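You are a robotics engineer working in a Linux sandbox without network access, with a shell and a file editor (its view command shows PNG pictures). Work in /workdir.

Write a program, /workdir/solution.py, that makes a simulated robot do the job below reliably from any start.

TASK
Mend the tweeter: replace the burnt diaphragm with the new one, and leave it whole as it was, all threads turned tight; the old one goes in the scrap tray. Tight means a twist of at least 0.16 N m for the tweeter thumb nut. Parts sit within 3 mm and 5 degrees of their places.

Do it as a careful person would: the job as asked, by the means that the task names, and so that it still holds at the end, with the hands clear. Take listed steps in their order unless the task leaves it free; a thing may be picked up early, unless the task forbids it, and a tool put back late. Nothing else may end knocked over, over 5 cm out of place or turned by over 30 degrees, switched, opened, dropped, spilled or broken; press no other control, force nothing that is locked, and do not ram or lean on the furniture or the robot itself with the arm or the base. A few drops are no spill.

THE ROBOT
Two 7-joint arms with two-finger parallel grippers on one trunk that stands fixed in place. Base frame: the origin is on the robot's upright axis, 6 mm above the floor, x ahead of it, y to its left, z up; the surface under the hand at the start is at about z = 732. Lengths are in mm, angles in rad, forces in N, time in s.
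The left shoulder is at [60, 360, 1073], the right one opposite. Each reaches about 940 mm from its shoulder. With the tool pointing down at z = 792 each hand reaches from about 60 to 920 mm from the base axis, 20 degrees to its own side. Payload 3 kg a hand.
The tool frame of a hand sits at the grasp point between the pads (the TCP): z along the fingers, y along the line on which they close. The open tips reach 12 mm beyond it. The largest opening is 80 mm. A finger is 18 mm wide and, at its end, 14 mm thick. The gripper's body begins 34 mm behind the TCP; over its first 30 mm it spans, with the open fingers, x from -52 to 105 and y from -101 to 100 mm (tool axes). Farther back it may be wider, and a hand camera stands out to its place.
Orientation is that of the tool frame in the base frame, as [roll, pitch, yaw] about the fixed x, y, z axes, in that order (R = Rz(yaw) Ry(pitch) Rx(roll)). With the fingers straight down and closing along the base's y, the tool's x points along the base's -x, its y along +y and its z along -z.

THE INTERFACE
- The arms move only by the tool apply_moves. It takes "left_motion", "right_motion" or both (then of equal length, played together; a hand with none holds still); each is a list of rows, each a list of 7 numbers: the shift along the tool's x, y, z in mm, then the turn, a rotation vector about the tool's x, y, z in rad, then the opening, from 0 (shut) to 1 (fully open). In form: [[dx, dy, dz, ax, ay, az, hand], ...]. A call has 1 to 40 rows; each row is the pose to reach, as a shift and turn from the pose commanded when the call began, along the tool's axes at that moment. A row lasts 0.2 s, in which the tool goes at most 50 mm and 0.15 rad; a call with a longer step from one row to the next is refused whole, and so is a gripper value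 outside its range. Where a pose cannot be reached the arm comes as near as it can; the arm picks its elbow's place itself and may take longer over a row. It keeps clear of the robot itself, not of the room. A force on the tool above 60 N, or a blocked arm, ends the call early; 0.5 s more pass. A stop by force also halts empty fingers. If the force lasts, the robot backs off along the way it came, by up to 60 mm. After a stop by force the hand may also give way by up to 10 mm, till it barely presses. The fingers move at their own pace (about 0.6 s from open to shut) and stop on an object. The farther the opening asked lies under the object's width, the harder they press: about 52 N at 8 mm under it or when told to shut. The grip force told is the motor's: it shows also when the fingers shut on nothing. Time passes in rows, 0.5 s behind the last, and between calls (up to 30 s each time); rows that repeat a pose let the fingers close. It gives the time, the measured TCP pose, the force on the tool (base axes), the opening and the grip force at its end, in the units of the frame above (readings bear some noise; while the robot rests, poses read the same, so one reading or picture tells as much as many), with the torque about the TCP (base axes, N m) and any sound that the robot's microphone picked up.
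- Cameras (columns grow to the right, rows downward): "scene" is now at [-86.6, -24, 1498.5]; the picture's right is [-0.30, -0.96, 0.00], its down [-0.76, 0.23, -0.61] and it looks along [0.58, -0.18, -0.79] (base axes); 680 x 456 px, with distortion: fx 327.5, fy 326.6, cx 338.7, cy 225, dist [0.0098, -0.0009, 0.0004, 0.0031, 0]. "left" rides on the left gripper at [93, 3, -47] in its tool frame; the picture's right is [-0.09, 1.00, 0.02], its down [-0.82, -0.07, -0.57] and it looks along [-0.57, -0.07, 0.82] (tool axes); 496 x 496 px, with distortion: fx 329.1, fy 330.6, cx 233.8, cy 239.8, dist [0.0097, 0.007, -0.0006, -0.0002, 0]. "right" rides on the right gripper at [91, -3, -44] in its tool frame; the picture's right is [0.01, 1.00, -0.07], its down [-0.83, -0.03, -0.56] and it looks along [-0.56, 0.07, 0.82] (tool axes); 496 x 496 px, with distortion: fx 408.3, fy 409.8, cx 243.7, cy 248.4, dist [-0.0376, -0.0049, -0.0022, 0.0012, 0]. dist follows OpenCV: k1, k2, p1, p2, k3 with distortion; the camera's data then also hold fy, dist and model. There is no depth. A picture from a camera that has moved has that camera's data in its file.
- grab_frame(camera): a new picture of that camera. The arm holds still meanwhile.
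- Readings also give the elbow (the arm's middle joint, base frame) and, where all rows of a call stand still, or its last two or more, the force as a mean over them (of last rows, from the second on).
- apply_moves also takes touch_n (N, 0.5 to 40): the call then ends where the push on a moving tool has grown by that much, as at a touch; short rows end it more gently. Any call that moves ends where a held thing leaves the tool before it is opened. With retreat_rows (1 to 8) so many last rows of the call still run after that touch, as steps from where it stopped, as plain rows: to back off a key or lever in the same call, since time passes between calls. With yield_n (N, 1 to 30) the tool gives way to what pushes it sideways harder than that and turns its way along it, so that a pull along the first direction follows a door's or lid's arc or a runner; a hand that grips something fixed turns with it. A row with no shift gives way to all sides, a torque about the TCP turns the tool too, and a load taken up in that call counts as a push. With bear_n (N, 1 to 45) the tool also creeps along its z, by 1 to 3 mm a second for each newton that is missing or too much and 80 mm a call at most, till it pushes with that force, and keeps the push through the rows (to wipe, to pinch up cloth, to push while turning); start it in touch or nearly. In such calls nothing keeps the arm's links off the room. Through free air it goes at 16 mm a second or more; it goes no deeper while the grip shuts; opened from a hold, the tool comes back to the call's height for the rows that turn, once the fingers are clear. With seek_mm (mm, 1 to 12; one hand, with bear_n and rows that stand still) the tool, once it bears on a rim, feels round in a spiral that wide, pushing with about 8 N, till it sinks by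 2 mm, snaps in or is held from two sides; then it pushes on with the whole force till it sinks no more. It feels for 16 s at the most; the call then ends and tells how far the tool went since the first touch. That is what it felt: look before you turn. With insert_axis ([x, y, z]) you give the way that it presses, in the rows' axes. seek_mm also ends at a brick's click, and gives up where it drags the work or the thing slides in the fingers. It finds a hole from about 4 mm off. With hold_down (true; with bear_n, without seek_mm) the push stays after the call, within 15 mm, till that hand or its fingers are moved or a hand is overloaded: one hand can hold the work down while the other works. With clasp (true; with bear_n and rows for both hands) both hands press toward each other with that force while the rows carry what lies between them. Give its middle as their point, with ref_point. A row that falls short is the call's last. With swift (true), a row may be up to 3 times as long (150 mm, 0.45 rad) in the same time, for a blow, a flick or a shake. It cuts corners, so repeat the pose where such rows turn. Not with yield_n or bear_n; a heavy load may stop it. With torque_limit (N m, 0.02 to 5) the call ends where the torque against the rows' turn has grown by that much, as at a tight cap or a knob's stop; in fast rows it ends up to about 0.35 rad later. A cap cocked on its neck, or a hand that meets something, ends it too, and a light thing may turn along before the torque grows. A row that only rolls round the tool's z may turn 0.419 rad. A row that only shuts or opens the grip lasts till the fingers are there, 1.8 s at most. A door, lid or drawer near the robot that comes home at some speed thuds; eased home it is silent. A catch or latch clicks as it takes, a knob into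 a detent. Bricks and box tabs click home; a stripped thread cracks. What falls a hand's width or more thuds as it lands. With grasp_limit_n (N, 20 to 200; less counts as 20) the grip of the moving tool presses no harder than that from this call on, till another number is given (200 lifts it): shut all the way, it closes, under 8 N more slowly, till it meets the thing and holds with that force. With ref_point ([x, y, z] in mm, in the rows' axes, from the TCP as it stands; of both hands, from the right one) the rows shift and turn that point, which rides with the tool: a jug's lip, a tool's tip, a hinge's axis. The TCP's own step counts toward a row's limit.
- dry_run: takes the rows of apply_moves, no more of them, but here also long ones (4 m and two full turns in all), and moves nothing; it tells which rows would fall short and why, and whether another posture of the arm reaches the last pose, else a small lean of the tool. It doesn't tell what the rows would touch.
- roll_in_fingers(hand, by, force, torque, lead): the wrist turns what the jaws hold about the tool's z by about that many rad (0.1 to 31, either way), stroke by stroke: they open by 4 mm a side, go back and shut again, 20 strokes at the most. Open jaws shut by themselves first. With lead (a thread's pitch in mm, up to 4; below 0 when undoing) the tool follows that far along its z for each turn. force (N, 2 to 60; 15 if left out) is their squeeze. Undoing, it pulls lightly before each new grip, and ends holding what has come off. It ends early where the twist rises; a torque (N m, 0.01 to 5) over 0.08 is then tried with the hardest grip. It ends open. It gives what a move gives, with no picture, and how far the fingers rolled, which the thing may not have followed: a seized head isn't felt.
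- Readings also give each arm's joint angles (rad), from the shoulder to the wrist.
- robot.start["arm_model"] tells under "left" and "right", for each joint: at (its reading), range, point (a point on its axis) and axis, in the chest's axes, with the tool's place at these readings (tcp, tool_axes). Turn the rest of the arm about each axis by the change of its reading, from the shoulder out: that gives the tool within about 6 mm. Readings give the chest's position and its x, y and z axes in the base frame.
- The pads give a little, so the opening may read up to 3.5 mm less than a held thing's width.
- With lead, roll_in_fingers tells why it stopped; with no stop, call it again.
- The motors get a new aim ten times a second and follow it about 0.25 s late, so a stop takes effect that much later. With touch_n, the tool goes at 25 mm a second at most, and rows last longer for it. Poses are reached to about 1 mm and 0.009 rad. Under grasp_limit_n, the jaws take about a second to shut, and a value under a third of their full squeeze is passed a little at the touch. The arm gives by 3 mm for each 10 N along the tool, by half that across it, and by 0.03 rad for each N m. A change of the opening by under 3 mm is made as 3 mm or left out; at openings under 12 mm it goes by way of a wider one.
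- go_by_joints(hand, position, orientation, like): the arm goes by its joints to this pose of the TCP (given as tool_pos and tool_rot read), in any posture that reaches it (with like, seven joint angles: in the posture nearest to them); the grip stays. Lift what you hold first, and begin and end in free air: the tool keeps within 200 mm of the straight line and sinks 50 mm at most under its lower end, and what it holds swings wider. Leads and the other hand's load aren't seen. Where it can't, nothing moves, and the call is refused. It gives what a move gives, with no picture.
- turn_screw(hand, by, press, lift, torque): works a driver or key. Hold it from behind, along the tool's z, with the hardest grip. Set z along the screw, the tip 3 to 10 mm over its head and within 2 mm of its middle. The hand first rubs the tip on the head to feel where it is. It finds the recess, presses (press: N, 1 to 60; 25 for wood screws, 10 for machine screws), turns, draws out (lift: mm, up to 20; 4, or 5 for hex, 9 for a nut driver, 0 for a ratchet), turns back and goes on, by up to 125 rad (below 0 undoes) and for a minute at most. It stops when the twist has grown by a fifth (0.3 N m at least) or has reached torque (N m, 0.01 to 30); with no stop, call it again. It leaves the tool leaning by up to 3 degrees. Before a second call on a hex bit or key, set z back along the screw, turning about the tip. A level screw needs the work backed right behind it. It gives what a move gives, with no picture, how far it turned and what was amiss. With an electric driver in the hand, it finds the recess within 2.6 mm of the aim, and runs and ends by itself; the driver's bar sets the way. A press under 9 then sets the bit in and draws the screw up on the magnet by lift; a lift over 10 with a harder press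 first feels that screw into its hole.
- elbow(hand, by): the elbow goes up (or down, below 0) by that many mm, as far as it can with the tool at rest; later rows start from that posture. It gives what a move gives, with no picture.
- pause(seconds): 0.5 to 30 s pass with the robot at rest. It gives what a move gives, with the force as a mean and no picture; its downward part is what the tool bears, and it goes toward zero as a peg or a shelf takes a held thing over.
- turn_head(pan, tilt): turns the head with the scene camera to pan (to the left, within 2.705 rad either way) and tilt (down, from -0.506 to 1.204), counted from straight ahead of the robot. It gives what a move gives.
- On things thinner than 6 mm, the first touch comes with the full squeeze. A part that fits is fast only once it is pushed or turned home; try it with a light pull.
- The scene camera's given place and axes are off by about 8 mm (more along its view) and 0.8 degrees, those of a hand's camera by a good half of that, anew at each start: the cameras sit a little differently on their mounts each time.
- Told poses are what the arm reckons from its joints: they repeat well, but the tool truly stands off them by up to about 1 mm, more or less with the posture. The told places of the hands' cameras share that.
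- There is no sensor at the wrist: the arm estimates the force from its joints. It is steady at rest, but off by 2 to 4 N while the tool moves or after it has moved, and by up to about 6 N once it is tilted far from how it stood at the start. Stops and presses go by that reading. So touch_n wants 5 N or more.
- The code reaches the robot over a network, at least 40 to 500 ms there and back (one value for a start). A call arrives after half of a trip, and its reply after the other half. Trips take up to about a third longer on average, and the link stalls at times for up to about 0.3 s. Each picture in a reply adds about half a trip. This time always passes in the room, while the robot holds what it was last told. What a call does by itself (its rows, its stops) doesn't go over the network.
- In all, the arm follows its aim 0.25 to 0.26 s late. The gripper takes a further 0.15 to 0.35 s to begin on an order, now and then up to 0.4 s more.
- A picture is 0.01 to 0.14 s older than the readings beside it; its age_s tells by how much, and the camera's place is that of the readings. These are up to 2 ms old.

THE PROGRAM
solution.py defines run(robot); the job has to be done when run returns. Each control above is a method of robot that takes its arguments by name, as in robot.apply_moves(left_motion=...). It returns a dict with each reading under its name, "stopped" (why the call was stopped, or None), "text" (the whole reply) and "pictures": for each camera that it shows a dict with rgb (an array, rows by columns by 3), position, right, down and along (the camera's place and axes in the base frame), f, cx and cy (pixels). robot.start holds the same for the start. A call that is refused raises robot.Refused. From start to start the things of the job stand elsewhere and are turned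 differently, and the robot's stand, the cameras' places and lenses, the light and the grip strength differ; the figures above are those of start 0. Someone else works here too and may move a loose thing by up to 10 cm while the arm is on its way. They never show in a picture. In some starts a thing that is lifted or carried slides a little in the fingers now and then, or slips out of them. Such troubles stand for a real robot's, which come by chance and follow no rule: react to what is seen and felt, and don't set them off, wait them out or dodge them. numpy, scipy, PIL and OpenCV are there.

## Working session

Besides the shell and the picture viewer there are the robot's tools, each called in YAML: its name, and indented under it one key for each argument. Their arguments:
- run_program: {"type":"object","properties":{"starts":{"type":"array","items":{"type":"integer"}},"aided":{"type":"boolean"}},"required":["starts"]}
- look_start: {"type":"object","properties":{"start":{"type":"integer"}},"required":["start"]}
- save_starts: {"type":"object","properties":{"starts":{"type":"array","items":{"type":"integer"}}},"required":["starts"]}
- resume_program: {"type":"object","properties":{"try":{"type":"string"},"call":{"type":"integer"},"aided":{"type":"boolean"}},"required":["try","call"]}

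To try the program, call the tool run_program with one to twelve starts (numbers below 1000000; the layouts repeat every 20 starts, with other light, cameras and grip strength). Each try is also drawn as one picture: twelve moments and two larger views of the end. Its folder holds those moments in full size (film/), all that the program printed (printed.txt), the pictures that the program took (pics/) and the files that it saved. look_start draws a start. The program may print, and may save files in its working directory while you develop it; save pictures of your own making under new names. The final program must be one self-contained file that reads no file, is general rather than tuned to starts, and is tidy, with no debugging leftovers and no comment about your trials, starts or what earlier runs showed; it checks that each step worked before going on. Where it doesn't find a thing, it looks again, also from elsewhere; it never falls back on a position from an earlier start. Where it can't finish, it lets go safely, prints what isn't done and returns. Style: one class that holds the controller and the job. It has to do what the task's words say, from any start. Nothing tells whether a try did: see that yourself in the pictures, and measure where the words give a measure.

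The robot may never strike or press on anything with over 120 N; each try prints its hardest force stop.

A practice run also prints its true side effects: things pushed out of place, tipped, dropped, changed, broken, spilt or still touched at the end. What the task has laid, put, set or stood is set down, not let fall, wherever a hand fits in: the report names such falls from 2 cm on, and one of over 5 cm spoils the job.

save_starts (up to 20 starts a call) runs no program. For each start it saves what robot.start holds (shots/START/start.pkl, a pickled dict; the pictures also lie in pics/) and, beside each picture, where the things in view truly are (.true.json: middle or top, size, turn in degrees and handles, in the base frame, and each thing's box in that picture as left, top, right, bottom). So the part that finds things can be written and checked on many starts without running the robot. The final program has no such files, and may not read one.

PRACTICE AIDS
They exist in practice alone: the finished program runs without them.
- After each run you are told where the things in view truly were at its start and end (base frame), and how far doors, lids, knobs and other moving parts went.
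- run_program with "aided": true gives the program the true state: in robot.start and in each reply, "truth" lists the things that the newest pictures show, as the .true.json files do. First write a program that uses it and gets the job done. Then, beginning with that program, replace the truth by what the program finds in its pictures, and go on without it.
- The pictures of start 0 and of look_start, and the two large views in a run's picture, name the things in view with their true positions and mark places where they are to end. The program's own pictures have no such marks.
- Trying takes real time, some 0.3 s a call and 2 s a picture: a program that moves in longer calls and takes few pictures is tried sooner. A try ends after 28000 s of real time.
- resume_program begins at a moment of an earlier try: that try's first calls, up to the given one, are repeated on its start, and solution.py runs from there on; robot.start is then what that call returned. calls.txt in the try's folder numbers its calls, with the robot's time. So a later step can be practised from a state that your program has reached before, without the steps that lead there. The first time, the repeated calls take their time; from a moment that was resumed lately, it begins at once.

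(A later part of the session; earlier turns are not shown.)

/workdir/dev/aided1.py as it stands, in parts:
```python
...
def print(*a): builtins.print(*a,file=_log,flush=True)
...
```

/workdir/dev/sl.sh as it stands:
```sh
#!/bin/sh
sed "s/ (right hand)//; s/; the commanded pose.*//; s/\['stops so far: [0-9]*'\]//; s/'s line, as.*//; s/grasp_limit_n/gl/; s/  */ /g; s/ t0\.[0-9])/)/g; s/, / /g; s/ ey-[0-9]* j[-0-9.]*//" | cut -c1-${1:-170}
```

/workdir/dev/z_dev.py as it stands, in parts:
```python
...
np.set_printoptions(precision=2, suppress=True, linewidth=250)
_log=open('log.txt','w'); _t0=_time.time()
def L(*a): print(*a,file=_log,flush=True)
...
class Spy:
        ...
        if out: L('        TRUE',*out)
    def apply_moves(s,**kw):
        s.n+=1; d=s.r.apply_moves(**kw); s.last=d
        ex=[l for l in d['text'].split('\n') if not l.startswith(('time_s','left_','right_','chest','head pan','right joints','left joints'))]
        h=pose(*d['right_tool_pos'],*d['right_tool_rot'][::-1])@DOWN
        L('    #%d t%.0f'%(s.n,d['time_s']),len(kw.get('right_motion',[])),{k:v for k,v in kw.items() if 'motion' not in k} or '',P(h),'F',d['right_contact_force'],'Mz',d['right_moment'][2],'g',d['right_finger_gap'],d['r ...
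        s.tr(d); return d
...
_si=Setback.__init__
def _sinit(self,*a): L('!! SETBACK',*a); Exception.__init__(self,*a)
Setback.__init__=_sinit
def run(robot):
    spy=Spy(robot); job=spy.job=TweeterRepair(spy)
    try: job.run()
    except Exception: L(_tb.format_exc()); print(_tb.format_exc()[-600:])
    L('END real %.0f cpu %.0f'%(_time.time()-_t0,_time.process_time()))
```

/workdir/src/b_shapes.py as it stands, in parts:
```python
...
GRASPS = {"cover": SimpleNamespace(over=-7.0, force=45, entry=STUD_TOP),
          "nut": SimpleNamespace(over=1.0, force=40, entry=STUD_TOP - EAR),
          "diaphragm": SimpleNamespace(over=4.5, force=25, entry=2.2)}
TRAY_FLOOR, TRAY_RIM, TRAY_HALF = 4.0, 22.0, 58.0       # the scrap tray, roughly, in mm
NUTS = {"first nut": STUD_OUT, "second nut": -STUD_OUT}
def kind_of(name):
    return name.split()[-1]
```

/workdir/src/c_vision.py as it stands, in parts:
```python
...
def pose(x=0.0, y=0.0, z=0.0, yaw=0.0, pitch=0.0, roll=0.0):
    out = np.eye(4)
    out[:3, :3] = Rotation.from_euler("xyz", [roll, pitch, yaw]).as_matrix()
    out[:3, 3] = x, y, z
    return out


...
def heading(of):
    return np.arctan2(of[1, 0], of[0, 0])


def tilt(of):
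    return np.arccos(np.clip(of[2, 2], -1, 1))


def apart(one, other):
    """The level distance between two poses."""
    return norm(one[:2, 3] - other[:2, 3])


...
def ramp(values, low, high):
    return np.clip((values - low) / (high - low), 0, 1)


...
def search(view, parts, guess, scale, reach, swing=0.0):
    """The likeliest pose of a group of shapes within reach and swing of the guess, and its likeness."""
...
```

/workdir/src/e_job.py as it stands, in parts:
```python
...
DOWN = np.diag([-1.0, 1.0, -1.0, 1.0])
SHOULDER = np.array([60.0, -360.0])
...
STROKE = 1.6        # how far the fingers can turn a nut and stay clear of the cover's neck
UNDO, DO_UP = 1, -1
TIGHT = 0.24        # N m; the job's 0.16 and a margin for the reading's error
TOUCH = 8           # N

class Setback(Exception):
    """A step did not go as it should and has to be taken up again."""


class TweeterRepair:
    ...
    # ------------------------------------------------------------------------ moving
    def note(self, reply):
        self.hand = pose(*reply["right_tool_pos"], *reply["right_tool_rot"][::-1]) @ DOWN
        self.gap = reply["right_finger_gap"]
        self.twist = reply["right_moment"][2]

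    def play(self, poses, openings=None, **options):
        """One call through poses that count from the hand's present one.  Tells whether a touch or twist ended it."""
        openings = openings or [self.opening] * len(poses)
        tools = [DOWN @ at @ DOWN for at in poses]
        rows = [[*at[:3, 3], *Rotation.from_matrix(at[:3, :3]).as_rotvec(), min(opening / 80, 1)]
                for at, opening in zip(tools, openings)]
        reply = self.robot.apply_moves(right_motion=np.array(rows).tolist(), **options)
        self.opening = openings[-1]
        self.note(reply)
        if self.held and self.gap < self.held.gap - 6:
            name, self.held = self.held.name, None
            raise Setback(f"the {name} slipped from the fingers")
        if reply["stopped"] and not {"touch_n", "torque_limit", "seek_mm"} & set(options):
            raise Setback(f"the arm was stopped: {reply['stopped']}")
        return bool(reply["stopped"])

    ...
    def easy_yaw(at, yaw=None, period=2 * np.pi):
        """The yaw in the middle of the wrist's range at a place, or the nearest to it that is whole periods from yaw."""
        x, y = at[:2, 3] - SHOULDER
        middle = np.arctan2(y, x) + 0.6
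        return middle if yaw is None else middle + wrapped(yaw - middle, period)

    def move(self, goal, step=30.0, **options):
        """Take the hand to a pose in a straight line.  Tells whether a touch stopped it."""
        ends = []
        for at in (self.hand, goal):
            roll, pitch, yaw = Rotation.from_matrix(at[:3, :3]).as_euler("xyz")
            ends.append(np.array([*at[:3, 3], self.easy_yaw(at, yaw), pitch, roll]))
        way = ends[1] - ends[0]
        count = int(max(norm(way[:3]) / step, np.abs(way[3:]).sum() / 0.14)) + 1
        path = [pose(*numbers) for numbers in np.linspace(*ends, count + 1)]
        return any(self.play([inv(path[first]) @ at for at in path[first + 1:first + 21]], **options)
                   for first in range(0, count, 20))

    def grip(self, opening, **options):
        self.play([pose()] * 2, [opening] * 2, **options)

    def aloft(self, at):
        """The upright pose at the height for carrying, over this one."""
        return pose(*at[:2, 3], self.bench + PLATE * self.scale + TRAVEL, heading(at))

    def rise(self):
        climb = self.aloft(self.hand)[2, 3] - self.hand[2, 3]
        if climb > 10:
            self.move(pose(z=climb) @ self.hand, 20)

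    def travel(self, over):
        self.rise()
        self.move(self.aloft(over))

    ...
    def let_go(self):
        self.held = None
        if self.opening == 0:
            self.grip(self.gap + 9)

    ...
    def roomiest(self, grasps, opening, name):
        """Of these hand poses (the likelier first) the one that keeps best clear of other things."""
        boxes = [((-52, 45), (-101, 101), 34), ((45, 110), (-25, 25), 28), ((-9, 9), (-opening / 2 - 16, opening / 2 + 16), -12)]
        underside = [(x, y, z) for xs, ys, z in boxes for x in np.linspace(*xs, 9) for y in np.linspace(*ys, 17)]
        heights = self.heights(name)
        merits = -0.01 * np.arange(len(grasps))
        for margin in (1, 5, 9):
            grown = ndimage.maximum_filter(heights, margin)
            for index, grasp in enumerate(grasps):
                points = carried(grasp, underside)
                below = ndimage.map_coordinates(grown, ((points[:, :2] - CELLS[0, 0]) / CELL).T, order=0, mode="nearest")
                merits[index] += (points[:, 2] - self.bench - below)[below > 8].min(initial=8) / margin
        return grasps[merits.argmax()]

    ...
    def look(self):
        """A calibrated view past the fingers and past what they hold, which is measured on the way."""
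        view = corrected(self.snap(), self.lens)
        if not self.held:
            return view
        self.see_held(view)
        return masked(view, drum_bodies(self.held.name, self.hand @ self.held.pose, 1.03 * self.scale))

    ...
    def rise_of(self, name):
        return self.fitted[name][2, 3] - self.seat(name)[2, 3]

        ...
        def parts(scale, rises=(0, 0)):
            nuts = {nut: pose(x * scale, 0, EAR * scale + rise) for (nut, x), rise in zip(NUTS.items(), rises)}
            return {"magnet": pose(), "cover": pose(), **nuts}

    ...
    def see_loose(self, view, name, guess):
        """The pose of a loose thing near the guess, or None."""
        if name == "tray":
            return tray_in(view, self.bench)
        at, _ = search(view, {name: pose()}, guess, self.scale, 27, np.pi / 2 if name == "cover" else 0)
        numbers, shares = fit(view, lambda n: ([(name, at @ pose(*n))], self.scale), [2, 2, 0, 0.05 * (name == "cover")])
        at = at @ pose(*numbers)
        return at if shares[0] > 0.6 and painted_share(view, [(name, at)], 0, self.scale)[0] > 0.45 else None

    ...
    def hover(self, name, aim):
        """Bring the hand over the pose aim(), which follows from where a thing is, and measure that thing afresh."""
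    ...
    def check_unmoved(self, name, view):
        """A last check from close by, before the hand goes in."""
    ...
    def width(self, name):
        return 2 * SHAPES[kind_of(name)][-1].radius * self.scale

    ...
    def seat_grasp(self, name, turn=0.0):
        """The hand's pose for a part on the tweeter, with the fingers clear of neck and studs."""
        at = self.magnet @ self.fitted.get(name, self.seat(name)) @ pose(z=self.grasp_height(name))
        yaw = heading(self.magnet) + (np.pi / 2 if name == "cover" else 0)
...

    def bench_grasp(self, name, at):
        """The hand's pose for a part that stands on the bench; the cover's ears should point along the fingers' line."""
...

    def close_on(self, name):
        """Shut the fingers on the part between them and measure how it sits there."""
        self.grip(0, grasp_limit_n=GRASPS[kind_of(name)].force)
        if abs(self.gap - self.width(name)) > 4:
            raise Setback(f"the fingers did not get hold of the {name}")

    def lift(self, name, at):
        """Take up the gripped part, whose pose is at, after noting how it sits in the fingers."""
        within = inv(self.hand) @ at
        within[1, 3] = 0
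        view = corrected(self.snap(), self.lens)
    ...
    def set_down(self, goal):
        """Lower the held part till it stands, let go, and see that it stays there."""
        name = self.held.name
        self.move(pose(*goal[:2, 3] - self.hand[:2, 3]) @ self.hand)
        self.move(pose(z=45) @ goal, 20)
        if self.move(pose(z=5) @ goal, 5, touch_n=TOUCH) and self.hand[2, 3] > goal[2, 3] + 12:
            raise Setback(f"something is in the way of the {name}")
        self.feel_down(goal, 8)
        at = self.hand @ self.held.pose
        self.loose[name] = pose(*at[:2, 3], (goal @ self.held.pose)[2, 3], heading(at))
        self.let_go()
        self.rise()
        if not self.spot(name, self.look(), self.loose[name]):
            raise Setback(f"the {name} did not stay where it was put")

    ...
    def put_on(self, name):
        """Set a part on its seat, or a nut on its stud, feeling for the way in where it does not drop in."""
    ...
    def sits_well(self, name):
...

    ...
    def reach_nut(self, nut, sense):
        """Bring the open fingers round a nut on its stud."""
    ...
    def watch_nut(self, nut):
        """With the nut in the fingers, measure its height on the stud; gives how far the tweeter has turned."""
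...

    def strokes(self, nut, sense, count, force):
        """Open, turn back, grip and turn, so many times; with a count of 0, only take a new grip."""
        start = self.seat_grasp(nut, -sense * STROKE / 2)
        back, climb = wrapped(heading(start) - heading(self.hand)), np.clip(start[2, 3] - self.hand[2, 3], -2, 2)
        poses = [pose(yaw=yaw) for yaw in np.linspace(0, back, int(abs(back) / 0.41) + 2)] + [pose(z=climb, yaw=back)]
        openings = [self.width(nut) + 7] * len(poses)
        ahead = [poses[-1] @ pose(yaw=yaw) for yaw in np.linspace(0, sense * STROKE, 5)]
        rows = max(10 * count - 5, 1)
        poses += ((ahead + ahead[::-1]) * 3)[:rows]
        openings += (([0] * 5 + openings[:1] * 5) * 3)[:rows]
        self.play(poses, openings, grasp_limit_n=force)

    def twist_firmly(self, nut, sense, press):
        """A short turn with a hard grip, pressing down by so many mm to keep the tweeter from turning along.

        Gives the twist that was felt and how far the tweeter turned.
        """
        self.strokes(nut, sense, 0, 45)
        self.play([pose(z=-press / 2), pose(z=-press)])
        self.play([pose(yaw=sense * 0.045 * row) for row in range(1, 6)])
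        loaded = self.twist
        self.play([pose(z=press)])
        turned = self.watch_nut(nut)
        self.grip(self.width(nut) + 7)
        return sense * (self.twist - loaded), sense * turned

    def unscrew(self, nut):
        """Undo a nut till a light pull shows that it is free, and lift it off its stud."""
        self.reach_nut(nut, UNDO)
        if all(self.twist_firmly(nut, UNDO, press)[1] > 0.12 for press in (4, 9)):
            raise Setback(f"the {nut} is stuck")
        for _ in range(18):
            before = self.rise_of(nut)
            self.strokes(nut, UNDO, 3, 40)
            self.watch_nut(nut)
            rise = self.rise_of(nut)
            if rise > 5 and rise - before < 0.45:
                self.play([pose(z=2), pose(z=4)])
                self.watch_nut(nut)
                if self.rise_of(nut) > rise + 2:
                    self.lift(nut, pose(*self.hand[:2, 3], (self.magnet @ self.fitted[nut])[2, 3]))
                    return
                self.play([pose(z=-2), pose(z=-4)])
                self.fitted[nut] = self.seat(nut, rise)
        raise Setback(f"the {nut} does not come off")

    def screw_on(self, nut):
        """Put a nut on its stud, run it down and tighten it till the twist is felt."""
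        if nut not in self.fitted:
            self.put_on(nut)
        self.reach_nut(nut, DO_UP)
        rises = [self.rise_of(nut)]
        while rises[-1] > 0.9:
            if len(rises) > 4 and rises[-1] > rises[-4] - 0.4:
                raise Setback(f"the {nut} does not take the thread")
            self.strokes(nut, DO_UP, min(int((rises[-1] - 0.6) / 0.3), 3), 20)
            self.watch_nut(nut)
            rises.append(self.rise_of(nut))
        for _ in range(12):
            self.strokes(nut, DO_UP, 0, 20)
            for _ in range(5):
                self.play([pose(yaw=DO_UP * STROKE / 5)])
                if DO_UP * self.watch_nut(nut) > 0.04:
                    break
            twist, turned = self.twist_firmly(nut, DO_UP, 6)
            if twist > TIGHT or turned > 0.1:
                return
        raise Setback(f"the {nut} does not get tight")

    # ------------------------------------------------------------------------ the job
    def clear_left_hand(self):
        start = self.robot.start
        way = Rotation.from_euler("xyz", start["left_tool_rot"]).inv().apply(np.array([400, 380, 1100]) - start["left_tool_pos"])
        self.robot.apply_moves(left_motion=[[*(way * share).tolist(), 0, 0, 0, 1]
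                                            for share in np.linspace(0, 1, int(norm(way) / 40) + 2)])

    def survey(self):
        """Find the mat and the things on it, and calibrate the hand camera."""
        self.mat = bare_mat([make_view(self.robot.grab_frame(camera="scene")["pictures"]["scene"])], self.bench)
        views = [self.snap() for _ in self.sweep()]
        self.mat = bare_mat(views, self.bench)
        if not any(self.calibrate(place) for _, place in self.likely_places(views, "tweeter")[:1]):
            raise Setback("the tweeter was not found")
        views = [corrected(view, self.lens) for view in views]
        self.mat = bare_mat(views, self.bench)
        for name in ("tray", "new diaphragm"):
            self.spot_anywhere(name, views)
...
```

```bash
cd /workdir && cat > /tmp/ed.py <<'E'
import re
def sub(f,a,b,cnt=1):
    s=open(f).read(); assert s.count(a)>=1,(f,a); assert cnt!=1 or s.count(a)==1,('many',a); open(f,'w').write(s.replace(a,b))
def method(name,new,f='/workdir/src/e_job.py',ind='    '):
    s=open(f).read()
    m=re.search(r'^%sdef %s\(.*?(?=^%s(def |@|# ---)|^\S|\Z)'%(ind,name,ind),s,re.S|re.M) if ind else re.search(r'^def %s\(.*?\n(?=^\S|\Z)'%name,s,re.S|re.M)
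    assert m,name
    old=m.group(0); tail=old[len(old.rstrip('\n')):]
    open(f,'w').write(s[:m.start()]+(new.strip('\n')+tail if new else '')+s[m.end():])
J='/workdir/src/e_job.py'; V='/workdir/src/c_vision.py'; B='/workdir/src/b_shapes.py'; M='/workdir/src/d_map.py'
E
cp /tmp/ed.py dev/ed.py; cat > /tmp/e1.py <<'E'
exec(open('/workdir/dev/ed.py').read())
method('note','''
    def note(self, reply):
        """Take over the readings of a reply, and notice when the held part is gone."""
        self.hand = pose(*reply["right_tool_pos"], *reply["right_tool_rot"][::-1]) @ DOWN
        self.gap, self.joints = reply["right_finger_gap"], reply["right_joint angles"]
        self.twist = reply["right_moment"][2]
        if self.held and self.gap < self.held.gap - 6:
            name, self.held = self.held.name, None
            raise Setback(f"the {name} slipped from the fingers")
''')
sub(J,'''        if self.held and self.gap < self.held.gap - 6:
            name, self.held = self.held.name, None
            raise Setback(f"the {name} slipped from the fingers")
        if reply["stopped"] and not {"touch_n", "torque_limit", "seek_mm"} & set(options):''','''        if reply["stopped"] and not {"touch_n", "seek_mm"} & set(options):''')
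sub(J,'''        return any(self.play([inv(path[first]) @ at for at in path[first + 1:first + 21]], **options)
                   for first in range(0, count, 20))
''','''        rows = 5 if step > 10 else 40
        for first in range(0, count, rows):
            if self.play([inv(path[first]) @ at for at in path[first + 1:first + 1 + rows]], **options):
                return True
            self.tuck_elbow(path[min(first + rows, count)])
        return False

    def tuck_elbow(self, at):
        """Left to itself the elbow wanders outward, toward the wall: in free air, bring it back over the arm's line."""
        first, second, _, fourth, _, sixth, seventh = self.joints
        line = azimuth(at)
        wanted = line * ramp(second, -0.45, -0.15)
        if abs(first - wanted) > 0.3 and at[2, 3] > self.aloft(at)[2, 3] - 30 and tilt(at) < 0.3:
            self.note(self.robot.go_by_joints(
                hand="right", position=at[:3, 3].tolist(),
                orientation=Rotation.from_matrix((at @ DOWN)[:3, :3]).as_euler("xyz").tolist(),
                like=[float(angle) for angle in (wanted, second, line - wanted, fourth, 0, sixth, seventh)]))
''')
sub(J,'''        x, y = at[:2, 3] - SHOULDER
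        middle = np.arctan2(y, x) + 0.6
''','''        middle = azimuth(at) + 0.6
''')
sub(J,'''class Setback(''','''def azimuth(at):
    x, y = at[:2, 3] - SHOULDER
    return np.arctan2(y, x)


class Setback(''')
sub(J,"[((-52, 45), (-101, 101), 34), ((45, 110), (-25, 25), 28),","[((-45, 52), (-101, 101), 34), ((-110, -45), (-25, 25), 28),")
sub(J,"self.scale)[0] > 0.45 else None","self.scale)[0] > 0.25 else None")
sub(B,"over=4.5","over=6.0")
sub(J,"TIGHT = 0.24 ","TIGHT = 0.22 ")
method('close_on','''
    def close_on(self, name):
        """Shut the fingers on the part between them; where they catch on its seat, once more a little higher."""
        opening = self.opening
        self.grip(0, grasp_limit_n=GRASPS[kind_of(name)].force)
        if self.gap > self.width(name) + 3:
            self.play([pose(), pose(z=2), pose(z=2), pose(z=2)], [opening, opening, 0, 0])
        if abs(self.gap - self.width(name)) > 4:
            raise Setback(f"the fingers did not get hold of the {name}")
''')
method('strokes','''
    def strokes(self, nut, sense, count, force):
        """Open, turn back, grip and turn, so many times; with a count of 0, only take a new grip."""
        start = inv(self.hand) @ self.seat_grasp(nut, -sense * STROKE / 2)
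        shift = np.clip(start[:3, 3], -4, 4) * [abs(start[0, 3]) > 2, 0, 1]
        back = heading(start)
        poses = [pose()] + [pose(*shift, yaw) for yaw in np.linspace(0, back, int(abs(back) / 0.41) + 2)]
        openings = [self.width(nut) + 7] * len(poses)
        ahead = [poses[-1] @ pose(yaw=yaw) for yaw in np.linspace(0, sense * STROKE, 5)]
        rows = max(10 * count - 5, 1)
        poses += ((ahead + ahead[::-1]) * 3)[:rows]
        openings += (([0] * 5 + openings[:1] * 5) * 3)[:rows]
        self.play(poses, openings, grasp_limit_n=force)
''')
method('twist_firmly','''
    def twist_firmly(self, nut, sense, press, steps):
        """Turn a nut step by step with a hard grip, pressing down by so many mm so that the tweeter stays.

        Ends early where the twist grows or the tweeter turns along.  Gives the twist, as the drop of
        the reading when the fingers open, and how far the tweeter turned.
        """
        self.strokes(nut, sense, 0, 42)
        self.play([pose(z=-press / 2), pose(z=-press)])
        idle, turned = self.twist, 0.0
        for _ in range(steps):
            self.play([pose(yaw=sense * 0.05 * row) for row in range(1, 5)])
            loaded = self.twist
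            turned += sense * self.watch_nut(nut)
            if sense * (idle - loaded) > TIGHT or turned > 0.08:
                break
        self.play([pose(z=press)] * 3, [0, 0, self.width(nut) + 7])
        return sense * (self.twist - loaded), turned
''')
sub(J,"self.twist_firmly(nut, UNDO, press)[1]","self.twist_firmly(nut, UNDO, press, 1)[1]")
method('screw_on','''
    def screw_on(self, nut):
        """Put a nut on its stud, run it down and tighten it till the twist is felt."""
        if nut not in self.fitted:
            self.put_on(nut)
        self.turn_back(20, 0.45)
        self.reach_nut(nut, DO_UP)
        self.strokes(nut, DO_UP, 0, 20)
        self.watch_nut(nut)
        rises = [self.rise_of(nut)]
        while rises[-1] > 1.7:
            if len(rises) > 4 and rises[-1] > rises[-4] - 0.4:
                raise Setback(f"the {nut} does not take the thread")
            self.strokes(nut, DO_UP, min(int((rises[-1] - 1.4) / 0.27), 3), 20)
            if DO_UP * self.watch_nut(nut) > 0.08:
                break
            rises.append(self.rise_of(nut))
        press = 6
        for _ in range(12):
            twist, turned = self.twist_firmly(nut, DO_UP, press, 8)
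            if twist > TIGHT:
                return
            if turned > 0.08:
                press = min(press + 3, 12)
            if self.strayed(20, 0.45):
                raise Setback(f"the tweeter turns along with the {nut}")
        raise Setback(f"the {nut} does not get tight")

    def strayed(self, shift, turn):
        return apart(self.magnet, self.home) > shift or abs(heading(inv(self.home) @ self.magnet)) > turn

    def turn_back(self, shift, turn):
        """Where the tweeter has gone along with a nut by more than this, put it back by its neck."""
        if not self.strayed(shift, turn):
            return
        self.rise()
        self.reach("cover")
        self.close_on("cover")
        goal = self.home @ inv(self.magnet) @ self.hand
        self.move(pose(z=2) @ self.hand)
        self.move(pose(z=2) @ goal, 4)
        self.move(goal)
        self.let_go()
        self.magnet = self.home
''')
method('take','''
    def reach(self, name):
        """Bring the open fingers round a part, on the tweeter or on the bench."""
        def grasp():
            return self.seat_grasp(name) if name in self.fitted else self.bench_grasp(name, self.loose[name])

        self.opening = self.width(name) + 14
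        self.hover(name, grasp)
        goal = grasp()
        self.travel(goal)
        self.move(pose(z=30) @ goal, 20)
        self.check_unmoved(name, self.look())
        if self.move(goal, 5, touch_n=TOUCH) and self.hand[2, 3] > goal[2, 3] + 2:
            raise Setback(f"the fingers met something on the way down to the {name}")

    def take(self, name):
        """Get a part into the fingers, from the tweeter or from wherever it lies."""
        if self.held:
            return
        if name in NUTS and name in self.fitted:
            self.unscrew(name)
            return
        self.reach(name)
        self.close_on(name)
        self.lift(name, self.magnet @ self.seen.parts[name] if name in self.fitted else self.loose[name])
''')
sub(J,'''        self.let_go()
        if not all(self.sits_well(name) for name in ("cover",)):''','''        self.turn_back(6, 0.12)
        if not self.sits_well("cover"):''')
Z='/workdir/dev/z_dev.py'
sub(Z,'''    def apply_moves(s,**kw):
        s.n+=1; d=s.r.apply_moves(**kw); s.last=d''','''    def go_by_joints(s,**kw): return s.apply_moves(_f='go_by_joints',**kw)
    def apply_moves(s,_f='apply_moves',**kw):
        if _time.time()-_t0>LIMIT: raise RuntimeError('dev time limit')
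        s.n+=1; d=getattr(s.r,_f)(**kw); s.last=d
        if _f!='apply_moves': kw={'J':1}''')
sub(Z,"'ey%d j%.1f'%(d['right_elbow'][1],d['right_joint angles'][6])","'ey%d j%.1f/%.1f'%(d['right_elbow'][1],d['right_joint angles'][0],d['right_joint angles'][6])")
sub(Z,"_log=open","LIMIT=1700; _log=open")
sub(Z,"def _sinit(self,*a): L('!! SETBACK',*a);","_sb=[]\ndef _sinit(self,*a):\n    _sb.append(a)\n    if len(_sb)>8: raise RuntimeError('dev: too many setbacks')\n    L('!! SETBACK',*a);")
sub(Z,"print(_tb.format_exc()[-600:])","print(_tb.format_exc()[-200:])")
sub('/workdir/dev/sl.sh','j[-0-9.]*//','j[-0-9.\\/]*//')
E
python /tmp/e1.py && dev/mk.sh && cat > dev/sum.py <<'E'
import sys,glob,re
for d in sorted(glob.glob('/workdir/runs/%s_*'%sys.argv[1])):
    t=open(d+'/log.txt').read()
    ey=[int(x) for x in re.findall(r' ey(-?\d+) ',t)]
    n=re.findall(r'#(\d+) t(\d+)',t)[-1]
    tw=[x for x in re.findall(r'twist_firmly \[\w+ nut -1 (\d+) \d+\] -> \[(\S+) (\S+)\]',t)]
    print(d.split('/')[-1],'calls',n[0],'t',n[1],'ey',min(ey),'J',t.count("'J'"),(re.findall(r'END (.*)',t) or [''])[0],'seek',t.count('seek_mm'),'| tw',' '.join('%.2f'%float(a)+('/T%.2f'%float(b) if abs(float(b))>.04 else '') for p,a,b in tw))
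    step=''; last=0
    for l in t.split('\n'):
        if l.startswith('== '): step=l[3:].split(' real')[0]
        m=re.match(r'\s+#(\d+)',l)
        if m: last=m.group(1)
        if l.startswith('!!') or 'Error' in l: print('     #%s'%last,step,l[:130])
        if re.search('crack|thud|click|out of reach',l): print('     #%s'%last,step,l[l.rfind('['):][:140])
E
```

```text
1142 solution.py
```

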